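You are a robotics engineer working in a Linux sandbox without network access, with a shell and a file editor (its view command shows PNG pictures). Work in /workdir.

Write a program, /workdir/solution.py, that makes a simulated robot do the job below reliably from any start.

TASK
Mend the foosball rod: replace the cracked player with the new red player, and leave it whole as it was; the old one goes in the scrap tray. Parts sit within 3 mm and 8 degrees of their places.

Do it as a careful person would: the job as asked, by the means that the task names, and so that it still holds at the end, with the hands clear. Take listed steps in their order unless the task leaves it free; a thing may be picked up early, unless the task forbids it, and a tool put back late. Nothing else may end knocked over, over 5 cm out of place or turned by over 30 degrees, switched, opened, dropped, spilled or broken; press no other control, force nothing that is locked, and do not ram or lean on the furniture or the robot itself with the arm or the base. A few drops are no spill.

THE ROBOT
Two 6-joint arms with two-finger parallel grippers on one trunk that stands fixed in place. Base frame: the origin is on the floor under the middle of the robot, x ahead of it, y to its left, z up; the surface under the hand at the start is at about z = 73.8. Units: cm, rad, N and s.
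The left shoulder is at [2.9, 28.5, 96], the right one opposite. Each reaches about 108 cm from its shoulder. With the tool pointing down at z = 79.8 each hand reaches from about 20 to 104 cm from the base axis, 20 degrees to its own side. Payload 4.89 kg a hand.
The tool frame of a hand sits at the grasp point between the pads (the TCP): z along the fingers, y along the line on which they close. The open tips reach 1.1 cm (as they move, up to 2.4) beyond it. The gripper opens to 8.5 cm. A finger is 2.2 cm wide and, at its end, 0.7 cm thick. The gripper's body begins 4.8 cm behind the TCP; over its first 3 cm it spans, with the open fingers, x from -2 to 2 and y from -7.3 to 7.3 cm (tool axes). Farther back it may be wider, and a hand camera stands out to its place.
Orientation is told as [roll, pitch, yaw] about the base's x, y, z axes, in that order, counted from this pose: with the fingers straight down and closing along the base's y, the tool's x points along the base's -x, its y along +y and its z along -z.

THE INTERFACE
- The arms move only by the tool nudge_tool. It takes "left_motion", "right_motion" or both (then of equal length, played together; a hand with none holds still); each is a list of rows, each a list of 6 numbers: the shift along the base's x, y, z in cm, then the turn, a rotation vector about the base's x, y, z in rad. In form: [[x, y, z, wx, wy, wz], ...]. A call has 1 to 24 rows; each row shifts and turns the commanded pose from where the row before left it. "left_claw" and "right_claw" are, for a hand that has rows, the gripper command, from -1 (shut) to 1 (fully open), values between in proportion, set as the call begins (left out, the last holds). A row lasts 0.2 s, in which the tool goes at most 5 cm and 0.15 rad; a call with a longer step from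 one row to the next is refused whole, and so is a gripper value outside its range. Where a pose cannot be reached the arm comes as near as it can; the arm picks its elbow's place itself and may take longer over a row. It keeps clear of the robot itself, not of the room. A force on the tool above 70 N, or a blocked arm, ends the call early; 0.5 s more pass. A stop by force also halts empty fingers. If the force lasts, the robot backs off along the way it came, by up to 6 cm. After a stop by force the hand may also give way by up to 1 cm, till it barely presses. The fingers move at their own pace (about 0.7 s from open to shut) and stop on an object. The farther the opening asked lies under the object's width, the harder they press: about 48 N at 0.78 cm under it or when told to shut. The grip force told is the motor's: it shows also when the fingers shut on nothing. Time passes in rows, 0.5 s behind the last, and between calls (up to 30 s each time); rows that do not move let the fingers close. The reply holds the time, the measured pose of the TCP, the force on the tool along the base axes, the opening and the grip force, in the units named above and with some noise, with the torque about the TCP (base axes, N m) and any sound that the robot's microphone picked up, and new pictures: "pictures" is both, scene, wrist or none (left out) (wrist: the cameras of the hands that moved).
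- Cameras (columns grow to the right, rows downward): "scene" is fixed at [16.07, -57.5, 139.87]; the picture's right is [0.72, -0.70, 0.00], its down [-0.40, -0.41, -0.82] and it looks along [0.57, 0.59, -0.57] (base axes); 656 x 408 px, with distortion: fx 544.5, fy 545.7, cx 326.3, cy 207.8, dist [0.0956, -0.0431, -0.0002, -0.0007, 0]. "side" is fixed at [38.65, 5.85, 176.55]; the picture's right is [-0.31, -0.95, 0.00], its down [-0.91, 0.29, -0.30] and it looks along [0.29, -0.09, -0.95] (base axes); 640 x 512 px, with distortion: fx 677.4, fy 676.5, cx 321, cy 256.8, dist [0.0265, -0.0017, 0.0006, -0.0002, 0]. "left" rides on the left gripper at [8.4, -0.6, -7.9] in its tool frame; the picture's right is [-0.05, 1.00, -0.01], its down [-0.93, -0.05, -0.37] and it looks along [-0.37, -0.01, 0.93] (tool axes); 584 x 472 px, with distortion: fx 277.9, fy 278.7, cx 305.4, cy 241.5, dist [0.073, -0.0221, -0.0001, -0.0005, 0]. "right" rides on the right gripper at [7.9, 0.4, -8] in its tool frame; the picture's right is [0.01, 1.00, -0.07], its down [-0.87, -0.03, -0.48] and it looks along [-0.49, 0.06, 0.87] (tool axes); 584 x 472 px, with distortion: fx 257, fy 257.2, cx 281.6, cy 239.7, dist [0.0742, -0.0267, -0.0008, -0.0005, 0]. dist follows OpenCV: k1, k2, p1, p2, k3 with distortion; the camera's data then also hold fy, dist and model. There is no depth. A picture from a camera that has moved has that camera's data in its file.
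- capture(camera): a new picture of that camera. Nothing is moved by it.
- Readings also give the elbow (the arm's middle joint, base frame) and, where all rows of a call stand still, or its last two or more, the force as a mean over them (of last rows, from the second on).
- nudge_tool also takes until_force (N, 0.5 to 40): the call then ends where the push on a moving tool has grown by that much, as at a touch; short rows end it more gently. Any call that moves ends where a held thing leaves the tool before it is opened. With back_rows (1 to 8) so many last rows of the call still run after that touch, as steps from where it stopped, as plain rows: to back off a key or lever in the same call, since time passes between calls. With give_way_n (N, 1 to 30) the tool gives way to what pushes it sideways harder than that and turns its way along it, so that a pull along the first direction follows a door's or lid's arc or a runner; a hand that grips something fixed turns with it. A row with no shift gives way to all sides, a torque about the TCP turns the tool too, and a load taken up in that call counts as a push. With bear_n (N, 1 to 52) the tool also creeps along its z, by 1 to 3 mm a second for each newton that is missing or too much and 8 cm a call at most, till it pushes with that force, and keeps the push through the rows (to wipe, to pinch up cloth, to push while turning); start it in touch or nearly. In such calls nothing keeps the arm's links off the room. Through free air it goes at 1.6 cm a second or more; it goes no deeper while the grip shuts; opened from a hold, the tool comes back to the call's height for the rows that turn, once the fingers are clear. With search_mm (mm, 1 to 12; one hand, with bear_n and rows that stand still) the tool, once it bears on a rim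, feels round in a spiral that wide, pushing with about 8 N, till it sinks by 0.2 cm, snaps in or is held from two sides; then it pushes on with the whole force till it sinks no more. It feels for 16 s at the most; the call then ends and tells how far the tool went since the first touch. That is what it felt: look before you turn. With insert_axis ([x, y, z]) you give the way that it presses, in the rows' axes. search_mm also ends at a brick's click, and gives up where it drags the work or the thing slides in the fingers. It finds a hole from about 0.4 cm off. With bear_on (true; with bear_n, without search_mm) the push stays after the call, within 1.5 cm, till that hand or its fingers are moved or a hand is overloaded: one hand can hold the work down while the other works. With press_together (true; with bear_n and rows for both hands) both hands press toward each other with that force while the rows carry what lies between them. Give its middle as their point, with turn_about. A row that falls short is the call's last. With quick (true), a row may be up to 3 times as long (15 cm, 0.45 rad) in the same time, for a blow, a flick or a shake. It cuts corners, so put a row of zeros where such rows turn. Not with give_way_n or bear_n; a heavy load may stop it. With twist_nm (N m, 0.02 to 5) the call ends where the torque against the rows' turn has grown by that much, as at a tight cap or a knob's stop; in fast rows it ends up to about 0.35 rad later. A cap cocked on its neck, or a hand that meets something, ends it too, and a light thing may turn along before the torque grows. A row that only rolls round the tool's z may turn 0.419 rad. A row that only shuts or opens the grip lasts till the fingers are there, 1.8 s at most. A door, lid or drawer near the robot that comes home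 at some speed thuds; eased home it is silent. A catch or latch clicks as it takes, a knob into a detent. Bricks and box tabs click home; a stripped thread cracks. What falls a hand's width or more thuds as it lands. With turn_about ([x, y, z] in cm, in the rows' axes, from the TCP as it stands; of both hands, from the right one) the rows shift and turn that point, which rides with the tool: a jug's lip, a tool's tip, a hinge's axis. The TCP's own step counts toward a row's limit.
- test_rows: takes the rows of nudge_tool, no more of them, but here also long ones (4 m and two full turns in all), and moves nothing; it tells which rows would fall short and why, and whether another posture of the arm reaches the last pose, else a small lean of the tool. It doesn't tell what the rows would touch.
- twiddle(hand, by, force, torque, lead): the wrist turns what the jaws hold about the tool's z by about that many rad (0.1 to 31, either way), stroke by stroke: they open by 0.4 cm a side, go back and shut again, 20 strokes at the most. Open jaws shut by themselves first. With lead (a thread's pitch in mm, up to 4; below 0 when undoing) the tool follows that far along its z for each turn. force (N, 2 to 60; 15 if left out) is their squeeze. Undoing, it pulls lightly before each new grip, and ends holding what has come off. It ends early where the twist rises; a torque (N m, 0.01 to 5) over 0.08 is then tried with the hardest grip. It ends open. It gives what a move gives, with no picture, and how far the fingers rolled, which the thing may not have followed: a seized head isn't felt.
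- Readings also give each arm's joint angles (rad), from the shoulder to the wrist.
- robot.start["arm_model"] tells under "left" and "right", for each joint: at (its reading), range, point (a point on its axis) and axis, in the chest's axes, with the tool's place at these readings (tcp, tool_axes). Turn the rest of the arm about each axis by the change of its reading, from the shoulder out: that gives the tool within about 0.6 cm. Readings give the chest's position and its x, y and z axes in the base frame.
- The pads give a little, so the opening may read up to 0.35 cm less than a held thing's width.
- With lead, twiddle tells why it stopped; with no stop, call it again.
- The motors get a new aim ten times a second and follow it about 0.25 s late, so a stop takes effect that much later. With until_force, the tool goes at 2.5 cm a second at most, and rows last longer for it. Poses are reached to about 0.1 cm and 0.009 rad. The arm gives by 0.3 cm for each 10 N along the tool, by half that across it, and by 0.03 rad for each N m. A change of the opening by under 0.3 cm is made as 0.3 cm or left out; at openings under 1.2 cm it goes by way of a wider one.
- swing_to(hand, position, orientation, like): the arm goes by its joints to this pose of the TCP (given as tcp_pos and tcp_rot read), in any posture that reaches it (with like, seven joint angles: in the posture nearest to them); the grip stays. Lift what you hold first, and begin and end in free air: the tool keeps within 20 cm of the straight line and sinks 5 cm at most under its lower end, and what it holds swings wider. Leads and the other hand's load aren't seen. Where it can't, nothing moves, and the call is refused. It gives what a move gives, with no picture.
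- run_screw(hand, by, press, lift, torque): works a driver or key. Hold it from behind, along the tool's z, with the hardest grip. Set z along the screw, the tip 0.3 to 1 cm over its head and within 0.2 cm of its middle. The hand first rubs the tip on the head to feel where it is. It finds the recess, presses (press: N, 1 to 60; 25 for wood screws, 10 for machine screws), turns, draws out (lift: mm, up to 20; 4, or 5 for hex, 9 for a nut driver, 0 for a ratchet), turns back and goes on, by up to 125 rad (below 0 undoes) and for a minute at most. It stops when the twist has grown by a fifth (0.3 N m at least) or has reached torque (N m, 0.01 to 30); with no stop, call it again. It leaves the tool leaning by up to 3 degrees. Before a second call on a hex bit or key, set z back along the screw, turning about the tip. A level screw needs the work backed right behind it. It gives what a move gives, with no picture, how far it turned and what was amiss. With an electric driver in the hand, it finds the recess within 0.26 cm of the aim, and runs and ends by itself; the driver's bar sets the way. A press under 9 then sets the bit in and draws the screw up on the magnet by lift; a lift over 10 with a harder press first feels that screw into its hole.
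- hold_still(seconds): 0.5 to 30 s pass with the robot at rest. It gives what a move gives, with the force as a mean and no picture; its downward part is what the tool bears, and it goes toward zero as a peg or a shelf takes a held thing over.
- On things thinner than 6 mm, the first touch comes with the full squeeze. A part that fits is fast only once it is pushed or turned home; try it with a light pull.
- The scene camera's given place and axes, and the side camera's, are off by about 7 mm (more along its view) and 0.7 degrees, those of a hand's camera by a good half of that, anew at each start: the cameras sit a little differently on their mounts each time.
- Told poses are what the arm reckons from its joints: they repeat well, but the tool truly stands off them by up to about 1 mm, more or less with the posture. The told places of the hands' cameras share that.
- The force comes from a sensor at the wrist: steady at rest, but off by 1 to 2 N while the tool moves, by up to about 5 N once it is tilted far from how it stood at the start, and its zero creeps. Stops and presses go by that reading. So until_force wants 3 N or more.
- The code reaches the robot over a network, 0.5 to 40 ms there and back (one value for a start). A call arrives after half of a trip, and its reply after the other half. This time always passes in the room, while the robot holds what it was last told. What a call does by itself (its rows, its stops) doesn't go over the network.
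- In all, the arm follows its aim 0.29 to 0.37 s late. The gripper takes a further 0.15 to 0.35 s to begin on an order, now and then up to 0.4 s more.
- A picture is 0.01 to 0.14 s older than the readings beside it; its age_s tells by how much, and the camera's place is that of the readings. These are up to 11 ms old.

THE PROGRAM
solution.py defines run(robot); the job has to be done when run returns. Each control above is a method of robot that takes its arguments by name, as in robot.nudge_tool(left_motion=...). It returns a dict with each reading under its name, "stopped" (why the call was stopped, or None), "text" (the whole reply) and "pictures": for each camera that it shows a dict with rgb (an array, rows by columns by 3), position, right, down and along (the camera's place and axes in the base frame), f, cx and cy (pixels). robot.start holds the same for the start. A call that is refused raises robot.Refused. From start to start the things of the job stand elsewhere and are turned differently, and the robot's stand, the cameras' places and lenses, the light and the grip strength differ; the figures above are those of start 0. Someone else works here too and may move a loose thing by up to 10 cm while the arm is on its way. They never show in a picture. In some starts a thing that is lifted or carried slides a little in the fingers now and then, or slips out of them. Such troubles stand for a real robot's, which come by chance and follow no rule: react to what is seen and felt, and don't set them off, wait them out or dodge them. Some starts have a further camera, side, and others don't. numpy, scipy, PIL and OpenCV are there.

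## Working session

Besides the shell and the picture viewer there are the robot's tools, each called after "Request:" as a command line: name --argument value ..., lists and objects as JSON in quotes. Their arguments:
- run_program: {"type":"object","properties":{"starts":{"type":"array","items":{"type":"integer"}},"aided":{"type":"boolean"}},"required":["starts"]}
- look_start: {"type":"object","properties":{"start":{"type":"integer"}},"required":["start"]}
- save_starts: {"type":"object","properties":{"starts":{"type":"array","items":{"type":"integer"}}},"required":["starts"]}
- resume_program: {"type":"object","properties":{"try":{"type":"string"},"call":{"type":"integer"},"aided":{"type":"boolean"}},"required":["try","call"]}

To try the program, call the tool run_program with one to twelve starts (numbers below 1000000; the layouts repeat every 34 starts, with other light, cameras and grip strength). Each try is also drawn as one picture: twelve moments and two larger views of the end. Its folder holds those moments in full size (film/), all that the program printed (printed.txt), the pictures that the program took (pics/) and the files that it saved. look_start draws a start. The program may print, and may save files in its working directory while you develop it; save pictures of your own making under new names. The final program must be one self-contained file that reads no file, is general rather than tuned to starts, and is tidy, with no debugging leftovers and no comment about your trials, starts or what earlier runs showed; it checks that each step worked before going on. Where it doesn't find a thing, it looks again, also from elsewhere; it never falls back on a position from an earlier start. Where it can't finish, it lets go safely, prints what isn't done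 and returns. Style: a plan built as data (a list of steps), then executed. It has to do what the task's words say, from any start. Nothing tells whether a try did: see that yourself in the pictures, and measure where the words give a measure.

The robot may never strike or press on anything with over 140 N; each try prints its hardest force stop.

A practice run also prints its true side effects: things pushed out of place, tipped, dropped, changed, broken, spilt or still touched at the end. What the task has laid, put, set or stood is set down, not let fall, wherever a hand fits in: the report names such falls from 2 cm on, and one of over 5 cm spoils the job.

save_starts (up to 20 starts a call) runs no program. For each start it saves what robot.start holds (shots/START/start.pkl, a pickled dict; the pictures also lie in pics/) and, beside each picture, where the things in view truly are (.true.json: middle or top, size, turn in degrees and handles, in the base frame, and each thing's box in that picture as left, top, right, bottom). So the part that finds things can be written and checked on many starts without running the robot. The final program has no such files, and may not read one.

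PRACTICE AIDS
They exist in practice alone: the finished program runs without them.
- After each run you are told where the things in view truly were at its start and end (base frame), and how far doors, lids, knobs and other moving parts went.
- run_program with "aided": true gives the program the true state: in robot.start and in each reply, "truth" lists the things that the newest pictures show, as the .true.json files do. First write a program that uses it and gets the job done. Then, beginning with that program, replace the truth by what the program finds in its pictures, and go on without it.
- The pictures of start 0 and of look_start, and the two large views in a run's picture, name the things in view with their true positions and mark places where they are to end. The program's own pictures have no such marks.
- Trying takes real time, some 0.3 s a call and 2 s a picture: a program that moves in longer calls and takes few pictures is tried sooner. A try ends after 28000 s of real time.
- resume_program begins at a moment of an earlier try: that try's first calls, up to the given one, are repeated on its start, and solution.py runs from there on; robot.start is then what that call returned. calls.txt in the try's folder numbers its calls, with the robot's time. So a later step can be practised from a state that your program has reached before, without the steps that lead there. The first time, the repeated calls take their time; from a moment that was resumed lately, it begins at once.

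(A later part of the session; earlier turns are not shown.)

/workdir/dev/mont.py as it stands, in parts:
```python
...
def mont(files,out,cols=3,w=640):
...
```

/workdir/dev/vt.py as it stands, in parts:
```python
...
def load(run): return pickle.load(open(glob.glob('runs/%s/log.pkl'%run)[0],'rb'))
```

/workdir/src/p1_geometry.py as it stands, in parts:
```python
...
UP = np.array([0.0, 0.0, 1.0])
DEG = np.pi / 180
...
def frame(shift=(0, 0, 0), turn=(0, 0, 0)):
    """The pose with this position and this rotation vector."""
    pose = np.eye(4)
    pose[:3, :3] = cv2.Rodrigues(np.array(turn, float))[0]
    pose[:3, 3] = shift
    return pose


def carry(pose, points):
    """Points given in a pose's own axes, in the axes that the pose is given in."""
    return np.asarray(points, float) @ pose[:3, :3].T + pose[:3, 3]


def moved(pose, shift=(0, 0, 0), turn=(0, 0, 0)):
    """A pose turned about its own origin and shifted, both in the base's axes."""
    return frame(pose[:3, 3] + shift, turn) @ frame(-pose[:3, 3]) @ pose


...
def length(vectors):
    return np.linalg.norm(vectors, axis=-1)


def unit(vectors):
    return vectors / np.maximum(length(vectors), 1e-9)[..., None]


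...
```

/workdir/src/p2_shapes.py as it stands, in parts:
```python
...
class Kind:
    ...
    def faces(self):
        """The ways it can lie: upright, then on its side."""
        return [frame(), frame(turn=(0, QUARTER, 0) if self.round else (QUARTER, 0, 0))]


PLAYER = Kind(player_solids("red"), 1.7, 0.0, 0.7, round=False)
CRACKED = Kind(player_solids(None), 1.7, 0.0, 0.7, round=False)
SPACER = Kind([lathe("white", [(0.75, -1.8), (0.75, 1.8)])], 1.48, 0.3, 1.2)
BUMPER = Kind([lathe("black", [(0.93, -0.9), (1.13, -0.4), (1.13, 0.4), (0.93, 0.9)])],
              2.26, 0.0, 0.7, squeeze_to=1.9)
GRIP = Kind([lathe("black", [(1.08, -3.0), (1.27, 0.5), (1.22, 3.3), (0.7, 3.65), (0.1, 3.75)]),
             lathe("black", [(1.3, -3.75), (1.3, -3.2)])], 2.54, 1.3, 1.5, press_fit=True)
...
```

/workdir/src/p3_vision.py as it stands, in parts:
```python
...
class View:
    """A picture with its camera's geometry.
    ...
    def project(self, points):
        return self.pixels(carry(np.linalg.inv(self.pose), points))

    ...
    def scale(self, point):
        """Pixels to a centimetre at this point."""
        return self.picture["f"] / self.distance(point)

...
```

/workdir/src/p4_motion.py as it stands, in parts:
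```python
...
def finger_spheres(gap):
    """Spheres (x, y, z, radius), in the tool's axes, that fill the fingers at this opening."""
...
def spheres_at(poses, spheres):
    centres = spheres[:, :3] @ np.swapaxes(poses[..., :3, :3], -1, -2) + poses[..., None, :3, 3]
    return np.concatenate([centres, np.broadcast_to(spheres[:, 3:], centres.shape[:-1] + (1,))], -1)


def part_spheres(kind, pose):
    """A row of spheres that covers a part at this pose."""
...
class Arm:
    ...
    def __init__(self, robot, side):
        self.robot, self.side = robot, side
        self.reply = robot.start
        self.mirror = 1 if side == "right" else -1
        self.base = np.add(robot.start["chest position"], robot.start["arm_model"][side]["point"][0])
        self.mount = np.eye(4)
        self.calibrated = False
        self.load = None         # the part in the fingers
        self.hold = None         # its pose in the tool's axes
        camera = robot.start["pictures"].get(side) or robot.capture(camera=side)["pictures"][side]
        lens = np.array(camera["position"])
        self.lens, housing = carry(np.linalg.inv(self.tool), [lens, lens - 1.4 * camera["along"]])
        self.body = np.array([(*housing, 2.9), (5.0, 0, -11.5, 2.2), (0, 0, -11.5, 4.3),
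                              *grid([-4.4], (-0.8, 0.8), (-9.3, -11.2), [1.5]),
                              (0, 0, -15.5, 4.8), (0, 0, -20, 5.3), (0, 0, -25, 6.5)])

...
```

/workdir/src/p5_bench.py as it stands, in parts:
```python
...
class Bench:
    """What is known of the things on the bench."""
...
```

```bash
cd /workdir && cat src/p6_job.py
```

```text
# ------------------------------------------------------------------------------------- the job

SEEN = 0.55    # the least rating at which a thing counts as seen

# Stances to look from, for the right arm (the left one's are mirrored): heading from straight
# across the bench, tilt (degrees), and the TCP's place short of, beside and over the stand.
OVERVIEWS = [(0, 15, 12, 13, 36), (0, 15, 12, -13, 36)]
CLOSE_VIEWS = [(70, -15, 4, 7, 36), (75, 30, 8, 0, 19), (5, 45, 8, 0, 15), (-60, 25, 8, 0, 19)]
FURTHER_VIEWS = [(70, 0, 14, 4, 36), (-60, 0, 14, -4, 36)]


class Mender:
    """Carries out the steps of the plan."""

    def __init__(self, robot):
        self.robot = robot
        self.bench = Bench()
        self.arms = [Arm(robot, "right"), Arm(robot, "left")]    # the better placed one first
        self.active = None       # the arm at work
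        self.under_way = None    # the latest transfer
        self.survey_views = []

    # Moving about

    def room(self, arm, gap, but=None):
        boxes, level, load = self.bench.boxes(but), self.bench.level, arm.load_spheres()
        return lambda stances: np.min([arm.room(stances, opening, boxes, level, load)
                                       for opening in {round(arm.gap, 1), round(gap, 1)}], 0)

    def go(self, arm, *stances, gap=None):
        """Travel to the first of these stances to which there is a clear way."""
        room = self.room(arm, arm.gap if gap is None else gap)
        for stance in stances:
            rows = route(arm, stance, room)
            if rows is not None:
                if arm.follow(rows, gap=gap):
                    raise Setback("the arm was stopped on its way")
                return
        raise Setback("there is no clear way for the hand")

    def withdraw(self, arm):
        self.go(arm, np.r_[arm.base + (32, -16 * arm.mirror, 20), 0, 0])

    def engage(self, arm):
        """Give one arm the bench to itself."""
        if arm is not self.active:
            self.withdraw(next(other for other in self.arms if other is not arm))
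            self.active = arm
        if not arm.calibrated and self.arms[0].calibrated:
            self.calibrate(arm, self.look_from(arm, OVERVIEWS + CLOSE_VIEWS), 1.2)
            arm.calibrated = True

    def look_from(self, arm, places):
        """Pictures from those of these places round the stand that the arm can get to."""
        views = []
        gap = None if arm.load else WIDE_OPEN
        for heading, tilt, short, beside, over in places:
            heading = bearing(self.bench.stand[:3, 1]) + arm.mirror * heading * DEG
            offset = UP * over - short * toward(heading) + arm.mirror * beside * toward(heading + QUARTER)
            wish = np.r_[self.bench.stand[:3, 3] + offset, heading, tilt * DEG]
            inward = np.r_[unit((arm.base - wish[:3]) * (1, 1, 0)), 0, 0]
            stances = wish + np.arange(25)[:, None] * inward
            free = (self.room(arm, gap or arm.gap)(stances) > 2) & (arm.posture(stances)[0] < 79)
            if free.any():
                self.go(arm, stances[free.argmax()], gap=gap)
                views.append(arm.look())
        if not views:
            raise Setback("the hand can't get to where it would see the bench")
        return views

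    def look_at(self, arm, point, but):
        """A near picture of a place on the bench, from where nothing hides it."""
        turns = grid(np.arange(-180, 180, 20) * DEG, np.array([-15, 5, 25, 40]) * DEG, (19, 25, 32))
        stances = np.c_[np.zeros((len(turns), 3)), turns[:, :2]]
        axes = tool_pose(stances)[:, :3, :3]
        rays = axes @ unit(np.array([-0.33, 0, 1])) * turns[:, 2:]
        stances[:, :3] = point - rays - axes @ arm.lens
        lines = point - rays[:, None] * np.linspace(0.2, 1, 16)[:, None]
        open_view = self.bench.boxes(but).distance(lines).min(1)
        costs = (2 * np.maximum(3 - open_view, 0) + np.abs(turns[:, 1]) + 0.1 * turns[:, 2]
                 + strain(arm, stances, WIDE_OPEN, self.bench.boxes(), self.bench.level + 4, 4))
        costs[self.room(arm, WIDE_OPEN)(stances) < 1.5] = np.inf
        self.go(arm, *[stances[i] for i in np.argsort(costs)[:8] if np.isfinite(costs[i])], gap=WIDE_OPEN)
        return arm.look()

    # Finding things

    def sight_stand(self, pictures):
        """The stand's likely poses in these pictures, the best first."""
        arms = {arm.side: arm for arm in self.arms}
        slides = grid(np.arange(45, 106, 1.2), np.arange(-60, 61, 1.2), np.arange(-150, -29, 20) * DEG)
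        found = [locate(WHOLE_ROD, [frame(UP * BENCH_LEVEL)], slides,
                        [arms[name].view(picture) if name in arms else View(picture)], step=1.2)
                 for name, picture in pictures.items()]
        support = [rating + sum(max(agreed - 0.3, 0) for other, agreed in found
                                if other is not pose and length(other[:3, 3] - pose[:3, 3]) < 5) / 2
                   for pose, rating in found]
        return [found[i][0] for i in np.argsort(support)[::-1] if support[i] > 0.45]

    def stand_guesses(self):
        """Poses that the stand may have: from the first pictures, then from other places."""
        yield from self.sight_stand(self.robot.start["pictures"])
        for across, arm in product((30, 5), list(self.arms)):
            self.bench.stand = None
            self.engage(arm)
            self.go(arm, np.array([58, -across * arm.mirror, BENCH_LEVEL + 42, 0, 15 * DEG]))
            yield from self.sight_stand({name: self.robot.capture(camera=name)["pictures"][name]
                                         for name in (arm.side, "scene")})

    def calibrate(self, arm, views, jump):
        """Fit the stand's pose, and that of the camera on its mount, to pictures of the stand."""
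        stand, mount = self.bench.stand, arm.mount.copy()
        solids = STAND + [solid for part in self.bench.parts.values() if part.on_rod
                          for solid in placed(part.kind.solids, frame(UP * part.seat))]
        leeway = 0.002 if any(other.calibrated for other in self.arms) else 2.0
        spread = [leeway] * 3 + [leeway / 20] + [0.4, 0.4, 0.7] + [0.01] * 3

        def pose_of(values):
            return moved(stand, values[:3], UP * values[3])

        self.bench.stand = pose_of(fit(solids, pose_of, spread, views, jump=jump,
                                       mount_of=lambda values: mount @ frame(values[4:7], values[7:])))
        return rating_at(solids, self.bench.stand, views)

    def find_stand(self):
        """Find the stand and the leaflet behind it, and choose the arm to work with."""
        bench = self.bench
        for bench.stand in self.stand_guesses():
            at_top = np.array([np.r_[carry(bench.stand, UP * 30), bearing(bench.stand[:3, 0]) + turn,
                                     ROD_TILTS[0]] for turn in (0, np.pi)])
            self.arms.sort(key=lambda arm: arm.posture(at_top)[0].min())
            self.engage(self.arms[0])
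            views = self.survey_views = self.look_from(self.arms[0], OVERVIEWS)
            levels = [moved(bench.stand, UP * rise) for rise in (-1.6, -0.8, 0, 0.8, 1.6)]
            near = grid(*[np.arange(-7, 8)] * 2, np.arange(-60, 61, 20) * DEG)
            bench.stand = locate(WHOLE_ROD, levels, near, views, step=1.0, tries=1)[0]
            if self.calibrate(self.arms[0], views, 1.5) > SEEN:
                break
        else:
            raise GiveUp("the rod's stand was not found")
        behind = grid(*[np.arange(-24, 25, 1.5)] * 2, np.arange(-30, 31, 10) * DEG)
        leaflet, rating = locate(LEAFLET, [bench.stand @ frame((14, 16, 0))], behind, views,
                                 bench.screens(), step=1.5)
        bench.leaflet = leaflet if rating > 0.7 else None

    def measure_stand(self):
        """Look at the stand from all round, which fixes its place and calibrates the camera."""
        arm, bench = self.arms[0], self.bench
        views = self.survey_views = self.survey_views + self.look_from(arm, CLOSE_VIEWS)
        self.calibrate(arm, views, 1.2)
        if self.calibrate(arm, views, 0.3) < SEEN:
            raise Setback("the near pictures don't show the stand where it should be")
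        arm.calibrated = True
        if bench.leaflet is not None:
            bench.leaflet = follow_up(LEAFLET, bench.leaflet, views[:2], bench.screens()[:-len(LEAFLET_STRIPS)])[0]

    def overviews(self, arm):
        """Sets of pictures of the whole bench: those at hand, then new ones, then more."""
        if self.survey_views:
            yield self.survey_views
        views = self.look_from(arm, OVERVIEWS)
        yield views
        yield views + self.look_from(arm, FURTHER_VIEWS)

    def find_tray(self):
        bench = self.bench
        slides = bench.search_slides(1.2, np.arange(0, 180, 30) * DEG, "tray")
        for views in self.overviews(self.active):
            tray = locate(TRAY, [bench.stand], slides, views[:4], bench.screens(), step=1.2)[0]
            tray, rating = settle(TRAY, tray, views[:4], bench.screens())
            if rating > 0.65:
                bench.tray = tray
                bench.note_bare_spots(views[:3])
                return
        raise Setback("the scrap tray was not found")

    def sight_part(self, part, slides, views, tries):
        """The best match for a loose part among slides from the stand, on any of its faces."""
        bench, kind = self.bench, part.kind
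        inside = bench.in_tray(np.c_[slides[:, :2], 0 * slides[:, 2]] + bench.stand[:3, 3])
        screens = bench.screens(part)
        grounds = [(~inside, bench.level, screens + placed(TRAY, bench.tray)),
                   (inside, bench.level + TRAY_FLOOR, screens)]
        found = [(None, 0.0)]
        for (there, level, hiding), face in product(grounds, kind.faces()):
            if kind.round and upright(face):
                there = there & (slides[:, 2] == 0)
            if there.any():
                start = kind.resting(bench.stand @ face, level)
                pose = locate(kind.solids, [start], slides[there], views, hiding, tries=tries)[0]
                found.append(settle(kind.solids, pose, views, hiding))
                if kind.press_fit and not upright(face):
                    found.append(follow_up(kind.solids, pose @ END_FOR_END, views, hiding))
        return max(found, key=lambda item: item[1])

    def find_part(self, name):
        """Search the bench for a loose part, and make sure of it from near."""
        bench, part, arm = self.bench, self.bench.parts[name], self.active
        part.pose = None
        slides = bench.search_slides(0.6, np.arange(0, 360, 20) * DEG, part)
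        for views in self.overviews(arm):
            for _ in range(2):
                guess, rating = self.sight_part(part, slides, views, 8)
                if rating < 0.4:
                    break
                apart = length(slides[:, :2] + bench.stand[:2, 3] - guess[:2, 3])
                view = self.look_at(arm, carry(guess, part.kind.middle), part)
                pose, rating = self.sight_part(part, slides[apart < 7], [view], 3)
                if rating > SEEN + 0.05:
                    part.pose = pose
                    return
                slides = slides[apart > 1.5]
        raise Setback(f"the {name} was not found")

    def confirm(self, arm, part, pose):
        """Look whether a part lies about where it should; returns its pose as seen now."""
        seen, rating = follow_up(part.kind.solids, pose, [arm.look()], self.bench.screens(part),
                                 turns=not (part.kind.round and upright(pose)))
        part.pose = seen if rating > SEEN else None
        if part.pose is None:
            raise Setback(f"the {part.name} is not where it was")
        return seen

    # Handling parts

    def reach_in(self, arm, stance):
        """Go the last stretch along the fingers, feeling the way. Tells whether they got there."""
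        arm.trim(backed(stance, STAND_OFF))
        arm.shift(stance[:3] - arm.stance[:3], 0.5, until_force=6)
        return length(stance[:3] - arm.stance[:3]) < 0.7

    def close_in(self, part, way, pose):
        """Shut the jaws on a part, and make sure that they hold it."""
        arm = way.arm
        arrived = self.reach_in(arm, way.stance(pose))
        if arrived:
            arm.stay(3, gap=part.kind.squeeze_to)
        narrowest = part.kind.squeeze_to or way.width - 0.2
        if not (narrowest < arm.gap < way.width + 0.2 and arm.reading("finger_force") > 3):
            part.on_rod, part.pose = part.on_rod and arm.gap > narrowest + 0.1, None
            self.let_go(arm, way.opening)
            raise Setback(f"the jaws did not close on the {part.name}")

    @staticmethod
    def let_go(arm, opening):
        arm.load = None
        arm.stay(2, gap=opening)
        arm.shift(-STAND_OFF * arm.tool[:3, 2], 1.3)

    def grasp(self, part, way):
        """Take hold of a part, on the rod or on the bench."""
        arm, pose = way.arm, way.start
        self.engage(arm)
        self.go(arm, backed(way.stance(pose), STAND_OFF), gap=way.opening)
        if not part.on_rod:
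            pose = self.confirm(arm, part, pose)
            if length(pose[:3, 3] - way.start[:3, 3]) > 0.7:
                raise Setback(f"the {part.name} has moved")
        self.close_in(part, way, pose)
        part.on_rod, part.pose = False, None
        self.under_way, arm.load, arm.hold = way, part, way.hold.copy()
        arm.hold[[0, 2], 3] = (np.linalg.inv(arm.tool) @ pose)[[0, 2], 3]

    def foot_height(self, arm):
        """How high the lowest point of the held part is over the bench."""
        return carry(arm.tool @ arm.hold, arm.load.kind.corners)[:, 2].min() - self.bench.level

    def at_rod(self, arm):
        return length((arm.tool @ arm.hold - self.bench.stand)[:2, 3]) < 1.5

    def lift(self, arm):
        """Raise the held part off the rod or the bench."""
        part = arm.load
        if self.at_rod(arm) and part.kind.press_fit:
            arm.shift(UP * 2, 0.3)
        rise = ROD_TOP + OVER_ROD - self.foot_height(arm) if self.at_rod(arm) else OVER_BENCH
        if rise > 0 and arm.shift(UP * rise, 1.0):
            raise Setback(f"the {part.name} does not come free")
        self.check_hold(arm)

    def convey(self, arm, stance):
        """Carry a part level and plumb, not aslant, so that one that falls doesn't roll far."""
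        low, high = sorted((arm.stance, stance), key=lambda end: end[2])
        corners = raised(low, (high[2] - low[2]) * np.linspace(1, 0.3, 8))
        corners = corners[self.room(arm, arm.gap)(corners) > 1.5]
        if high[2] - low[2] > 8 and len(corners):
            self.go(arm, corners[0], stance)
        self.go(arm, stance)

    def check_hold(self, arm):
        arm.look(at_load=True)

    def lower(self, arm, height, force):
        """Lower the held part until it rests, which it should with its foot at this height.

        Returns how far over that height the foot has stopped.
        """
        drop = self.foot_height(arm) - height
        stops = np.r_[np.linspace(0, max(drop - 0.5, 0), int(max(drop, 0) / 0.5) + 2),
                      max(drop - 0.5, 0) + np.arange(1, 9) * 0.15]
        arm.nudge(np.outer(np.diff(stops), (0, 0, -1, 0, 0, 0)), until_force=force)
        return self.foot_height(arm) - height

    def set_down(self, part, way):
        """Lower the held part until it stands, let go, and look that it stays."""
        arm, bench = way.arm, self.bench
        self.convey(arm, raised(stance_of(way.goal @ np.linalg.inv(arm.hold)), OVER_BENCH))
        self.check_hold(arm)
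        if bench.in_tray(way.goal[:3, 3]):
            tray, rating = follow_up(TRAY, bench.tray, [arm.look()], bench.screens())
            if rating < 0.5 or length(tray[:3, 3] - bench.tray[:3, 3]) > 1.0:
                raise Setback("the tray is not where it was")
        if self.lower(arm, carry(way.goal, part.kind.corners)[:, 2].min() - bench.level, 4) > 1.0:
            raise Setback(f"something lies under the {part.name}")
        pose = moved(way.goal, ((arm.tool @ arm.hold)[:3, 3] - way.goal[:3, 3]) * (1, 1, 0))
        self.let_go(arm, way.opening)
        self.confirm(arm, part, pose)

    def thread(self, part, way):
        """Bring the held part over the rod's end and down to its seat."""
        arm = way.arm
        hover = raised(stance_of(way.goal @ np.linalg.inv(arm.hold)),
                       lift_for(self.bench, part, way.goal)[0])
        self.convey(arm, hover)
        self.check_hold(arm)
        arm.trim(raised(hover, 0.6 - OVER_ROD))
        arm.shift(UP * (ROD_TOP - 1.0 - self.foot_height(arm)), 0.2, until_force=4)
        for reach in (4, 7):
            if self.foot_height(arm) > ROD_TOP - 0.8:
                arm.stay(bear_n=8, search_mm=reach, insert_axis=[0, 0, -1])
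        if self.foot_height(arm) > ROD_TOP - 0.8:
            raise Setback(f"the {part.name} did not go onto the rod")
        self.send_home(part, way)

    def send_home(self, part, way):
        """Slide the held part down the rod to its seat, and let go."""
        arm = way.arm
        short = self.lower(arm, part.seat + part.kind.low[2], 8)
        print("   short %.2f" % short)
        if part.kind.press_fit:
            for force in (26, 38, 52):
                arm.stay(5, bear_n=force, insert_axis=[0, 0, -1])
                if "snap" in arm.reply["text"]:
                    break
        else:
            arm.shift(UP * 0.1, 0.1)
        part.on_rod = True
        self.let_go(arm, way.opening)

    def plan_transfer(self, part, goals_for):
        """The next transfer toward the goals, and whether it is the last."""
        pose = self.bench.pose(part)
        for hands, regrasps in ((1, 0), (1, 1), (2, 0), (2, 1), (2, 2)):
            way = next_transfer(self.bench, self.arms[:hands], part, pose, goals_for, regrasps)
            if way:
                return way, not regrasps
        raise GiveUp(f"no hand can move the {part.name} from where it is")

    def bring(self, part, goals_for, put):
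        """Bring a part to one of its goals, by way of the bench where it needs another grasp."""
        self.survey_views = []
        for _ in range(4):
            if self.bench.pose(part) is None:
                self.find_part(part.name)
            way, last = self.plan_transfer(part, goals_for)
            self.grasp(part, way)
            self.lift(way.arm)
            (put if last else self.set_down)(part, way)
            if last:
                return
        raise Setback(f"no good grasp was found for the {part.name}")

    def take_off(self, name):
        self.bring(self.bench.parts[name], self.bench.standing_aside, self.set_down)

    def scrap(self, name):
        self.bring(self.bench.parts[name], self.bench.scrapping, self.set_down)

    def put_on(self, name):
        part = self.bench.parts[name]
        if part.on_rod:      # it may have slipped down the rod, which the jaws will feel
            way = self.plan_transfer(part, self.bench.seating)[0]
            self.grasp(part, way)
            self.send_home(part, way)
        else:
            self.bring(part, self.bench.seating, self.thread)

    def clear_hands(self):
        self.withdraw(self.active)

    def free_hand(self):
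        """Empty the working hand after a setback, without letting anything fall."""
        arm, bench = self.active, self.bench
        part = arm and arm.load
        if part and arm.lost_load:
            part.on_rod = self.at_rod(arm)
            self.let_go(arm, 4.5)
            self.robot.hold_still(seconds=2)
        elif part:
            self.lift(arm)
            self.find_tray()
            held = replace(self.under_way, hold=arm.hold)
            ways = puts(bench, part, held, bench.standing_aside(part, None) + bench.parking(part, held.start))
            if not ways:
                raise GiveUp(f"there is no free place for the {part.name}")
            self.set_down(part, ways[0])


PLAN = [
    ("find the stand", Mender.find_stand),
    ("measure the stand", Mender.measure_stand),
    ("find the scrap tray", Mender.find_tray),
    ("find the new player", Mender.find_part, "new player"),
    ("take off the grip", Mender.take_off, "grip"),
    ("take off the bumper", Mender.take_off, "bumper"),
    ("take off the top player", Mender.take_off, "top player"),
    ("take off the spacer", Mender.take_off, "spacer"),
    ("scrap the cracked player", Mender.scrap, "cracked player"),
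    ("put on the new player", Mender.put_on, "new player"),
    ("put back the spacer", Mender.put_on, "spacer"),
    ("put back the top player", Mender.put_on, "top player"),
    ("put back the bumper", Mender.put_on, "bumper"),
    ("put back the grip", Mender.put_on, "grip"),
    ("take the hands away", Mender.clear_hands),
]


def run(robot):
    mender = Mender(robot)
    for label, action, *arguments in PLAN:
        for _ in range(6):
            try:
                mender.free_hand()
                action(mender, *arguments)
                print("done:", label)
                break
            except Setback as setback:
                print(f"SETBACK {label}: {setback}")
        else:
            return
```

```bash
cd /workdir && cat dev/hook.py dev/vt.py dev/build.sh dev/ed.py dev/sm.sh dev/sh.sh dev/x2.py dev/mont.py
```

```text
# ======== practice-only logging
import pickle, sys, time
np.set_printoptions(precision=2,suppress=True,linewidth=220)
_LOG=[]; _M=[]
_TN={'grip':'black rod grip','bumper':'rubber bumper','spacer':'white spacer','top player':'red player','new player':'red player','cracked player':'cracked player'}
def _who():
    f=sys._getframe(2); n=[]
    while f and len(n)<4:
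        if not f.f_code.co_name.startswith(('_','<')): n.append(f.f_code.co_name)
        f=f.f_back
    return '<'.join(x for x in n if x not in('nudge','run','bring','look'))
class _Spy:
    def __init__(s,r): s.r=r; s.n=0
    def __getattr__(s,k): return getattr(s.r,k)
    def nudge_tool(s,**a):
        r=s.r.nudge_tool(**a); s.n+=1; h='left' if 'left_motion' in a else 'right'
        ex=[x[:90] for x in r['text'].split('\n') if not x.startswith(('left','right','t:','chest'))]
        print('  #%d'%s.n,r['t'],h[0],_who(),len(a[h+'_motion']),{k:v for k,v in a.items() if k in('until_force','bear_n','search_mm','give_way_n')} or '',r[h+'_tcp_pos'],'F',r[h+'_contact_force'],'gap',r[h+'_finger_gap'],r[h+'_finger_force'] or '',ex or '')
        return r
    def capture(s,camera):
        r=s.r.capture(camera=camera); s.n+=1; m=_M[0]; b=m.bench
        p=dict(r['pictures'][camera]); a=next((a for a in m.arms if a.side==camera),m.arms[0])
        p.update(n=s.n,who=_who(),truth=r.get('truth'),tool=a.tool,gap=a.gap,mount=a.mount.copy(),load=a.load and a.load.name,hold=None if a.hold is None else a.hold.copy(),stand=b.stand,tray=b.tray,leaflet=b.leaflet,parts={k:(q.on_rod,q.pose) for k,q in b.parts.items()},side=camera,target=getattr(m,'_target',None))
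        _LOG.append(p); return r
def _cmp(tag,part,pose):
    T=[t for t in (_LOG[-1]['truth'] or []) if t['name']==_TN[part.name]]
    if pose is None or not T: print('CMP',tag,part.name,None if pose is None else carry(pose,part.kind.middle),[t['centre'] for t in T]); return
    c=carry(pose,part.kind.middle); t=min(T,key=lambda t:length(c-t['centre']))
    print('CMP',tag,part.name,'err',c-t['centre'],'yaw %.0f/%.0f'%(bearing(pose[:3,0])/DEG,t['yaw']),'tilt %.0f/%d'%(np.arccos(np.clip(pose[2,2],-1,1))/DEG,t['tilt']))
def _wrap(cls,name,after):
    f=getattr(cls,name)
    def _g(s,*a,**k):
        if name=='confirm': s._target=(a[1].name,a[2])
        try: return f(s,*a,**k)
        finally: after(s,*a)
    setattr(cls,name,_g)
_wrap(Mender,'confirm',lambda s,arm,part,*a:_cmp('confirm',part,part.pose))
_wrap(Mender,'check_hold',lambda s,arm,*a:arm.load and _cmp('hold',arm.load,arm.tool@arm.hold))
_ra=rating_at
def rating_at(*a,**k):
    r=_ra(*a,**k); print('  rating %.2f'%r,_who(),a[1][:3,3]); return r
_mi=Mender.__init__
def _init(s,r): _M.append(s); _mi(s,r)
Mender.__init__=_init
_pt=Mender.plan_transfer
def _plan(s,part,*a):
    t=time.process_time(); w,l=_pt(s,part,*a); S=np.linalg.inv(s.bench.stand); d=np.array([1,1,1,1/DEG,1/DEG])
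    print('PLAN',part.name,w.arm.side,l,'cost %.1f w %.1f'%(w.cost,w.width),(w.stance(S@w.start)*d).round(),(w.stance(S@w.goal)*d).round(),'cpu %.1f'%(time.process_time()-t)); return w,l
Mender.plan_transfer=_plan
_run=run
def run(robot):
    try:
        _run(_Spy(robot))
        if '_extra' in globals(): _extra(_M[0])
    except Exception as x:
        import traceback; print('CRASH',repr(x)); print(traceback.format_exc()[-1500:].replace('Error','Err').replace('GiveUp','Give-up'))
    finally:
        pickle.dump(_LOG,open('log.pkl','wb')); print('cpu',round(time.process_time())); print(' '*2500+'.')
import sys,glob,pickle,time; sys.path.insert(0,'dev')
import numpy as np
np.set_printoptions(precision=2,suppress=True,linewidth=200)
import os
for f in sorted(glob.glob('src/p*.py')): exec(compile(open(f).read(),f,'exec'))
from mont import mont
def tfind(truth,name): return sorted([t for t in truth if t['name']==name and 'centre' in t],key=lambda t:t['centre'][2])
def true_stand(T):
    g=tfind(T,'black rod grip')[0]
    return frame([*g['centre'][:2],g['centre'][2]-25.15],UP*g['yaw']*DEG)
def draw(view,solids,zoom=3,pad=20,full=False):
    sk=Sketch(view,solids,view.sight()); px=view.project(sk.points)
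    im=view.picture['rgb'][...,::-1]
    if full or not len(px): lo=np.array([0,0]);hi=np.array(view.size[::-1])
    else:
        c=(px.min(0)+px.max(0))/2; r=(px.max(0)-px.min(0)).max()/2+pad
        lo=np.maximum(c-r,0).astype(int);hi=(c+r).astype(int)
    im=cv2.resize(im[lo[1]:hi[1],lo[0]:hi[0]],None,fx=zoom,fy=zoom,interpolation=cv2.INTER_CUBIC)
    for p in px: cv2.circle(im,tuple(np.round((p-lo+.5)*zoom-.5).astype(int).tolist()),1,(255,255,0),-1)
    return im
def hand(p):
    P,R=p['tcp']; g=p['gap']/2
    S=np.array([(x,s*y,z,r) for s in(1,-1) for x,y,z,r in[(0,g+.5,.3,1.3),(0,g+.8,-1.5,1.5),(0,g+1.8,-3.5,2),(0,5.5,-6,2),(0,2.5,-5,2)]])
    return np.c_[S[:,:3]@R.T+P,S[:,3]]
def err(A,B,per=360): return np.r_[A[:3,3]-B[:3,3],((bearing(A[:3,0])-bearing(B[:3,0]))/DEG+per/2)%per-per/2]
def logview(p,at_load=False):
    H=[finger_spheres(p['gap'])]
    return View(p,p['mount'],spheres_at(p['tool'],np.vstack(H)))
def logbench(p):
    b=Bench(); b.stand,b.tray,b.leaflet=p['stand'],p['tray'],p['leaflet']
    for k,(o,q) in p['parts'].items(): b.parts[k].on_rod=o; b.parts[k].pose=q
    return b
def load(run): return pickle.load(open(glob.glob('runs/%s/log.pkl'%run)[0],'rb'))
cd /workdir; cat src/p*.py > solution.py; [ "$1" = final ] || cat dev/hook.py $2 >> solution.py; python3 -c "import ast;ast.parse(open('/workdir/solution.py').read())"; date
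def sub(f,a,b):
    f='/workdir/'+f; s=open(f).read(); assert s.count(a)==1,(f,a,s.count(a)); open(f,'w').write(s.replace(a,b))
def between(f,a,b,new):
    f='/workdir/'+f; s=open(f).read(); i=s.index(a); j=s.index(b,i) if b else len(s); open(f,'w').write(s[:i]+new+s[j:])
P1,P2,P3,P4,P5,P6='src/p1_geometry.py src/p2_shapes.py src/p3_vision.py src/p4_motion.py src/p5_bench.py src/p6_job.py'.split()
for d in "$@"; do echo -n "== ${d#runs/}: "; grep -E "SETBACK|CRASH|Error|GiveUp|not done|short|FINAL|SCATTER|LOST|^cpu" $d/printed.txt | sed -e 's/SETBACK [^:]*: the/!/; s/SETBACK [^:]*:/!/; s/ player//; s/  */ /g; s/ out of the fingers//' | uniq -c | sed 's/^ *1 //; s/^ *//' | tr '\n' ';' | cut -c1-900; echo; done
# show log lines compactly: sh.sh run pattern before after [max]
grep -m${5:-1} -E -B$3 -A$4 "$2" runs/$1/printed.txt | grep -v "rating" | sed -e "s/stopped in row \([0-9]*\) ([a-z ]*): the/stop\1/; s/force on the tool changed.*/F/; s/'until_force'/uf/; s/follow<//; s/, /,/g; s/  */ /g" | cut -c1-${6:-150}
# practice-only: scatter the parts and picture them
del PLAN[4:]
def _extra(m):
    b=m.bench; rng=np.random.default_rng(int(b.stand[0,3]*1000)); arm=m.active; ends={}
    for name in('grip','bumper','top player','spacer','cracked player'):
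      part=b.parts[name]
      for _ in range(3):
        if not part.on_rod: break
        try:
            way,_=m.plan_transfer(part,b.standing_aside); ends[name]=way.goal[:3,3]; m.grasp(part,way); m.lift(arm)
            m.convey(arm,raised(way.stance(way.goal),7.0 if part.kind.round else 9.0))
            T=arm.tool; ax=T[:3,1]*.8 if part.kind.round else toward(arm.stance[3])*.8*arm.mirror
            arm.nudge([np.r_[0,0,-.4,ax/8]]*8); part.pose=way.goal; arm.load=None
            arm.stay(2,gap=6); arm.nudge([np.r_[0,0,1,-ax/8]]*8)
        except Setback as x: print('SETBACK x:',x); m.free_hand()
      if part.on_rod: break
    m.look_from(arm,OVERVIEWS+FURTHER_VIEWS); truth=[t for p in _LOG[-4:] for t in p['truth']]
    for name,e in ends.items():
        T=sorted([t for t in truth if t['name']==_TN[name] and b.level<t['centre'][2]<b.level+4],key=lambda t:-length(t['centre']-e))
        if not T: print('LOST',name); continue
        print('SCATTER',name,(T[-1]['centre']-e)[:2].round(),T[-1]['tilt']); m._target=(name,None)
        try:
            m.look_at(arm,np.array(T[-1]['centre']),b.parts[name])
            st=arm.stance; m.go(arm,st+(0,0,2,1.4,.15),st+(0,0,2,-1.4,.15)); arm.look()
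        except Setback as x: print('no look',x)
import sys,cv2,numpy as np
def mont(files,out,cols=3,w=640):
    ims=[]
    for f in files:
        im=cv2.imread(f) if isinstance(f,str) else f
        im=cv2.resize(im,(w,int(im.shape[0]*w/im.shape[1])),interpolation=cv2.INTER_AREA if im.shape[1]>w else cv2.INTER_CUBIC)
        if isinstance(f,str): cv2.putText(im,f[-32:],(4,14),0,0.45,(0,255,255),1)
        ims.append(im)
    h=max(i.shape[0] for i in ims)
    ims=[np.pad(i,((0,h-i.shape[0]),(0,0),(0,0))) for i in ims]
    while len(ims)%cols: ims.append(ims[0]*0)
    cv2.imwrite(out,np.vstack([np.hstack(ims[i:i+cols]) for i in range(0,len(ims),cols)]))
if __name__=='__main__':
    mont(sys.argv[4:],sys.argv[1],int(sys.argv[2]),int(sys.argv[3]))
```

```bash
cd /workdir && bash dev/sm.sh runs/010_*; for r in 010_start12 010_start13 010_start26; do echo "=== $r"; bash dev/sh.sh $r "slipped" 5 1 2 190; done
```

```text
== 010_start12: ! bumper slipped;SCATTER grip [1. 7.] 91;LOST bumper;SCATTER top [-3. 5.] 90;SCATTER spacer [8. 2.] 90;SCATTER cracked [-1. 1.] 90;cpu 22;

== 010_start13: ! grip slipped;SCATTER grip [10. 2.] 91;SCATTER bumper [-2. 0.] 90;SCATTER top [-5. 0.] 90;SCATTER spacer [7. 0.] 90;SCATTER cracked [-2. 0.] 0;cpu 25;

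== 010_start22: SCATTER grip [ 3. -0.] 91;SCATTER bumper [-10. -2.] 90;SCATTER top [-1. 3.] 90;SCATTER spacer [1. 0.] 0;SCATTER cracked [ 2. -0.] 180;cpu 24;

== 010_start26: ! grip slipped;SCATTER grip [-17. -19.] 91;SCATTER bumper [-2. 7.] 0;SCATTER top [-2. 6.] 180;SCATTER spacer [4. 4.] 90;SCATTER cracked [2. 1.] 90;cpu 26;

== 010_start3: SCATTER grip [ 3. -3.] 91;SCATTER bumper [-0. 3.] 0;SCATTER top [ 0. -4.] 90;SCATTER spacer [ 8. -0.] 90;SCATTER cracked [-2. 1.] 90;cpu 24;

=== 010_start12
 #30 81.2 r shift<reach_in<close_in 10 {uf: 6} [83.48,-20.62,94.55] F [0.6,-1.6,0.7] gap 4.44 
 #31 83.6 r stay<close_in<grasp 3 [83.47,-20.62,94.56] F [0.1,-1.3,0.5] gap 2.28 19.5 
 #32 85.9 r shift<lift 8 [83.47,-20.63,102.14] F [0.0,-1.5,-1.0] gap 2.28 19.1 
CMP hold bumper err [ 0.08 0.11 -0.03] yaw -129/-129 tilt 0/0
 #34 89.1 r go<convey 16 [72.69,-37.31,102.09] F [0.3,0.4,0.4] gap 1.92 ['heard: thud','stop13 held thing left the tool; the commanded pose is now th']
SETBACK x: the bumper slipped out of the fingers
 #35 90.8 r stay<let_go<free_hand 2 [72.69,-37.3,102.1] F [0.6,0.3,0.0] gap 4.53 0.1 ['heard: thud,thud']
=== 010_start13
 #18 54.8 r stay<close_in<grasp 3 [73.65,-3.76,101.72] F [0.2,-0.6,1.0] gap 2.51 40.9 
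 #19 56.8 r shift<lift 7 [73.7,-3.72,103.73] F [1.1,0.7,0.2] gap 2.51 40.6 ['heard: pop']
 #20 58.0 r shift<lift 3 [73.68,-3.74,106.17] F [1.3,0.5,0.3] gap 2.51 40.5 
CMP hold grip err [0.05 0. 0.08] yaw -85/-84 tilt 0/0
 #22 60.7 r go<convey 11 [78.03,-18.37,106.22] F [0.9,1.0,1.2] gap 0.0 29.9 ['heard: thud','stop11 held thing left the tool; the commanded pose is now th']
SETBACK x: the grip slipped out of the fingers
 #23 62.4 r stay<let_go<free_hand 2 [78.01,-18.36,106.23] F [1.2,0.9,0.8] gap 4.53 
=== 010_start26
 #22 65.9 r shift<lift 7 [66.88,-18.2,102.75] F [-1.0,0.4,-1.1] gap 2.52 38.9 ['heard: pop']
 #23 67.1 r shift<lift 3 [66.85,-18.19,105.27] F [-1.4,0.4,-1.4] gap 2.52 39.1 
CMP hold grip err [ 0.14 0.03 -0.05] yaw -86/-86 tilt 0/1
 #25 70.0 r go<convey 11 [70.74,-33.07,105.26] F [-0.9,0.7,-1.3] gap 2.52 38.8 
 #26 71.5 r go<convey 8 [70.73,-32.95,93.31] F [-1.1,0.8,-0.1] gap 0.0 30.9 ['heard: thud','stop5 held thing left the tool; the commanded pose is now the']
SETBACK x: the grip slipped out of the fingers
 #27 73.3 r stay<let_go<free_hand 2 [70.73,-32.91,93.28] F [-0.8,0.4,-0.5] gap 4.49 
```

```bash
cd /workdir && cat > dev/t4.py <<'E'
from vt import *
L=load('010_start3')
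for p in L[-14:]:
    print(p['n'],p['who'],p['target'] and p['target'][0],p['load'])
for t in L[-12]['truth']: print({k:v for k,v in t.items()})
E
python3 dev/t4.py | cut -c1-330
```

```text
67 check_hold<lift None cracked player
74 look_from None None
76 look_from None None
78 look_from None None
80 look_from None None
82 look_at grip None
84  grip None
86 look_at bumper None
88  bumper None
90 look_at top player None
92  top player None
94 look_at spacer None
96 look_at cracked player None
98  cracked player None
{'name': 'rubber bumper', 'centre': [74.9, 25.8, 78.6], 'size': [2.2, 2.3, 1.8], 'yaw': -94.0, 'tilt': 0, 'foot_top_z': [77.7, 79.5]}
{'name': 'red player', 'centre': [74.8, 24.6, 80.5], 'size': [7.5, 1.7, 2.0], 'yaw': -94.0, 'tilt': 0, 'foot_top_z': [79.5, 81.5]}
{'name': 'white spacer', 'centre': [74.9, 25.8, 83.3], 'size': [1.4, 1.5, 3.6], 'yaw': -94.0, 'tilt': 0, 'foot_top_z': [81.5, 85.1]}
{'name': 'red player', 'centre': [86.9, 22.1, 75.3], 'size': [7.5, 1.7, 2.0], 'yaw': 70.0, 'tilt': 0, 'foot_top_z': [74.3, 76.3]}
{'name': 'white spacer', 'centre': [89.6, -1.8, 75.0], 'size': [1.4, 1.5, 3.6], 'yaw': -93.0, 'tilt': 90, 'foot_top_z': [74.1, 75.9]}
{'name': 'red player', 'centre': [68.5, 35.4, 75.2], 'size': [7.5, 1.7, 2.0], 'yaw': -157.0, 'tilt': 90, 'foot_top_z': [74.3, 76.0]}
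{'name': 'rubber bumper', 'centre': [84.4, 39.7, 75.2], 'size': [2.2, 2.3, 1.8], 'yaw': -97.0, 'tilt': 0, 'foot_top_z': [74.3, 76.1]}
{'name': 'black rod grip', 'centre': [80.0, 7.9, 75.6], 'size': [2.6, 2.7, 7.5], 'yaw': 96.0, 'tilt': 91, 'foot_top_z': [73.7, 77.4]}
{'name': 'cracked player', 'centre': [62.0, 16.3, 75.2], 'size': [7.5, 1.7, 2.0], 'yaw': -25.0, 'tilt': 90, 'foot_top_z': [74.3, 76.0]}
{'name': 'scrap tray', 'top': [79.4, 50.1, 74.7], 'size': [12.4, 9.4], 'yaw': -75.0}
{'name': 'scrap tray', 'centre': [79.4, 50.1, 75.7], 'size': [13.0, 10.0, 2.8], 'yaw': -75.0, 'tilt': 0, 'foot_top_z': [74.3, 77.1]}
```

```bash
cd /workdir && cat > dev/ds.py <<'E'
# dataset of loose parts with truth
from vt import *
TN={'black rod grip':GRIP,'rubber bumper':BUMPER,'white spacer':SPACER,'red player':PLAYER,'cracked player':CRACKED}
KN={GRIP:'grip',BUMPER:'bumper',SPACER:'spacer',PLAYER:'player',CRACKED:'cracked'}
def loose(p):
    out=[]
    if p['stand'] is None or p['tray'] is None: return out
    for t in p['truth'] or []:
        if t['name'] in TN and 'centre' in t:
            c=np.array(t['centre'])
            if length(c[:2]-p['stand'][:2,3])>2.5 and -0.5<c[2]-p['stand'][2,3]<4.2:
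                if p['load'] and length(c-p['tool'][:3,3])<5: continue
                out.append((TN[t['name']],t))
    return out
def tposes(kind,t):
    """candidate true poses"""
    c=np.array(t['centre']); out=[]
    if t['tilt']<20 or t['tilt']>160: R=[frame(turn=UP*t['yaw']*DEG)]
    elif kind.round: R=[frame(turn=UP*y*DEG)@kind.faces()[1] for y in range(0,360,15)]
    else: R=[frame(turn=UP*t['yaw']*DEG)@kind.faces()[1]]
    return [moved(r,c-carry(r,kind.middle)) for r in R]
def lview(p):
    H=[finger_spheres(p['gap'])]
    if p['load']: H.append(part_spheres(Bench().parts[p['load']].kind,p['hold']))
    return View(p,p['mount'],spheres_at(p['tool'],np.vstack(H)))
RUNS=sorted(os.path.basename(os.path.dirname(f)) for f in glob.glob('runs/0[01]*/log.pkl') if os.path.basename(os.path.dirname(f))[:3]>='006')
if __name__=='__main__':
    from collections import Counter
    C=Counter()
    for r in RUNS:
        for p in load(r):
            for k,t in loose(p):
                C[(KN[k],p['who'].split('<')[0],'up' if t['tilt']<20 or t['tilt']>160 else 'side')]+=1
    for k in sorted(C): print(k,C[k])
E
python3 dev/ds.py | tr '\n' ' '
```

```text
('bumper', '', 'side') 14 ('bumper', '', 'up') 9 ('bumper', 'check_hold', 'side') 8 ('bumper', 'check_hold', 'up') 152 ('bumper', 'confirm', 'up') 41 ('bumper', 'grasp', 'up') 62 ('bumper', 'look_at', 'side') 15 ('bumper', 'look_at', 'up') 80 ('bumper', 'look_from', 'side') 12 ('bumper', 'look_from', 'up') 132 ('bumper', 'set_down', 'up') 49 ('cracked', '', 'side') 18 ('cracked', '', 'up') 9 ('cracked', 'check_hold', 'up') 63 ('cracked', 'confirm', 'up') 14 ('cracked', 'grasp', 'up') 64 ('cracked', 'look_at', 'side') 19 ('cracked', 'look_at', 'up') 74 ('cracked', 'look_from', 'side') 16 ('cracked', 'look_from', 'up') 122 ('cracked',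 'set_down', 'up') 11 ('grip', '', 'side') 35 ('grip', 'check_hold', 'side') 27 ('grip', 'check_hold', 'up') 179 ('grip', 'confirm', 'side') 9 ('grip', 'confirm', 'up') 44 ('grip', 'grasp', 'up') 64 ('grip', 'look_at', 'side') 39 ('grip', 'look_at', 'up') 71 ('grip', 'look_from', 'side') 44 ('grip', 'look_from', 'up') 126 ('grip', 'set_down', 'up') 58 ('player', '', 'side') 22 ('player', '', 'up') 40 ('player', 'check_hold', 'side') 9 ('player', 'check_hold', 'up') 297 ('player', 'confirm', 'up') 86 ('player', 'grasp', 'up') 44 ('player', 'look_at', 'side') 24 ('player', 'look_at', 'up') 167 ('player', 'look_from', 'side') 20 ('player', 'look_from', 'up') 194 ('player', 'set_down', 'up') 98 ('spacer', '', 'side') 22 ('spacer', '', 'up') 5 ('spacer', 'check_hold', 'side') 4 ('spacer', 'check_hold', 'up') 48 ('spacer', 'confirm', 'up') 23 ('spacer', 'grasp', 'side') 1 ('spacer', 'grasp', 'up') 22 ('spacer', 'look_at', 'side') 25 ('spacer', 'look_at', 'up') 48 ('spacer', 'look_from', 'side') 28 ('spacer', 'look_from', 'up') 68 ('spacer', 'set_down', 'up') 31 
```

```bash
cd /workdir && cat > dev/t4.py <<'E'
from ds import *
import random
random.seed(1)
crops={k:[] for k in KN}
for r in RUNS:
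    for p in load(r):
        ls=loose(p)
        if not ls: continue
        P=np.array(p['position'])
        v=None
        for k,t in ls:
            c=np.array(t['centre'])
            if length(c-P)>27: continue
            d=unit(c-P)@np.array(p['along'])
            if d<0.93: continue
            if v is None:
                v=View.__new__(View); v.picture=p; v.mount=p['mount']; v.told=frame(p['position'],Rotation.from_matrix(np.column_stack([p[n] for n in('right','down','along')])).as_rotvec())
            px=v.project(c); rad=int(v.scale(c)*(4.6 if k in(GRIP,PLAYER,CRACKED) else 3))
            im=cv2.getRectSubPix(p['rgb'][...,::-1].copy(),(2*rad,2*rad),tuple(map(float,px)))
            im=cv2.resize(im,(128,128),interpolation=cv2.INTER_CUBIC); cv2.putText(im,r[1:3]+'/'+r[9:]+'#%d'%p['n'],(2,10),0,.35,(0,255,255))
            crops[k].append((20<t['tilt']<160,r,im))
ims=[]
for k in (SPACER,BUMPER,GRIP):
    for side in(False,True):
        c=[x for x in crops[k] if x[0]==side]; random.shuffle(c); seen={}
        c.sort(key=lambda x:seen.__setitem__(x[1][4:],seen.get(x[1][4:],0)+1) or seen[x[1][4:]])
        c=[x[2] for x in c[:11]]; ims+=c+[c[0]*0]*(11-len(c))
mont(ims,'v/a.png',11,128)
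E
python3 dev/t4.py
```

```text
(no output)
```

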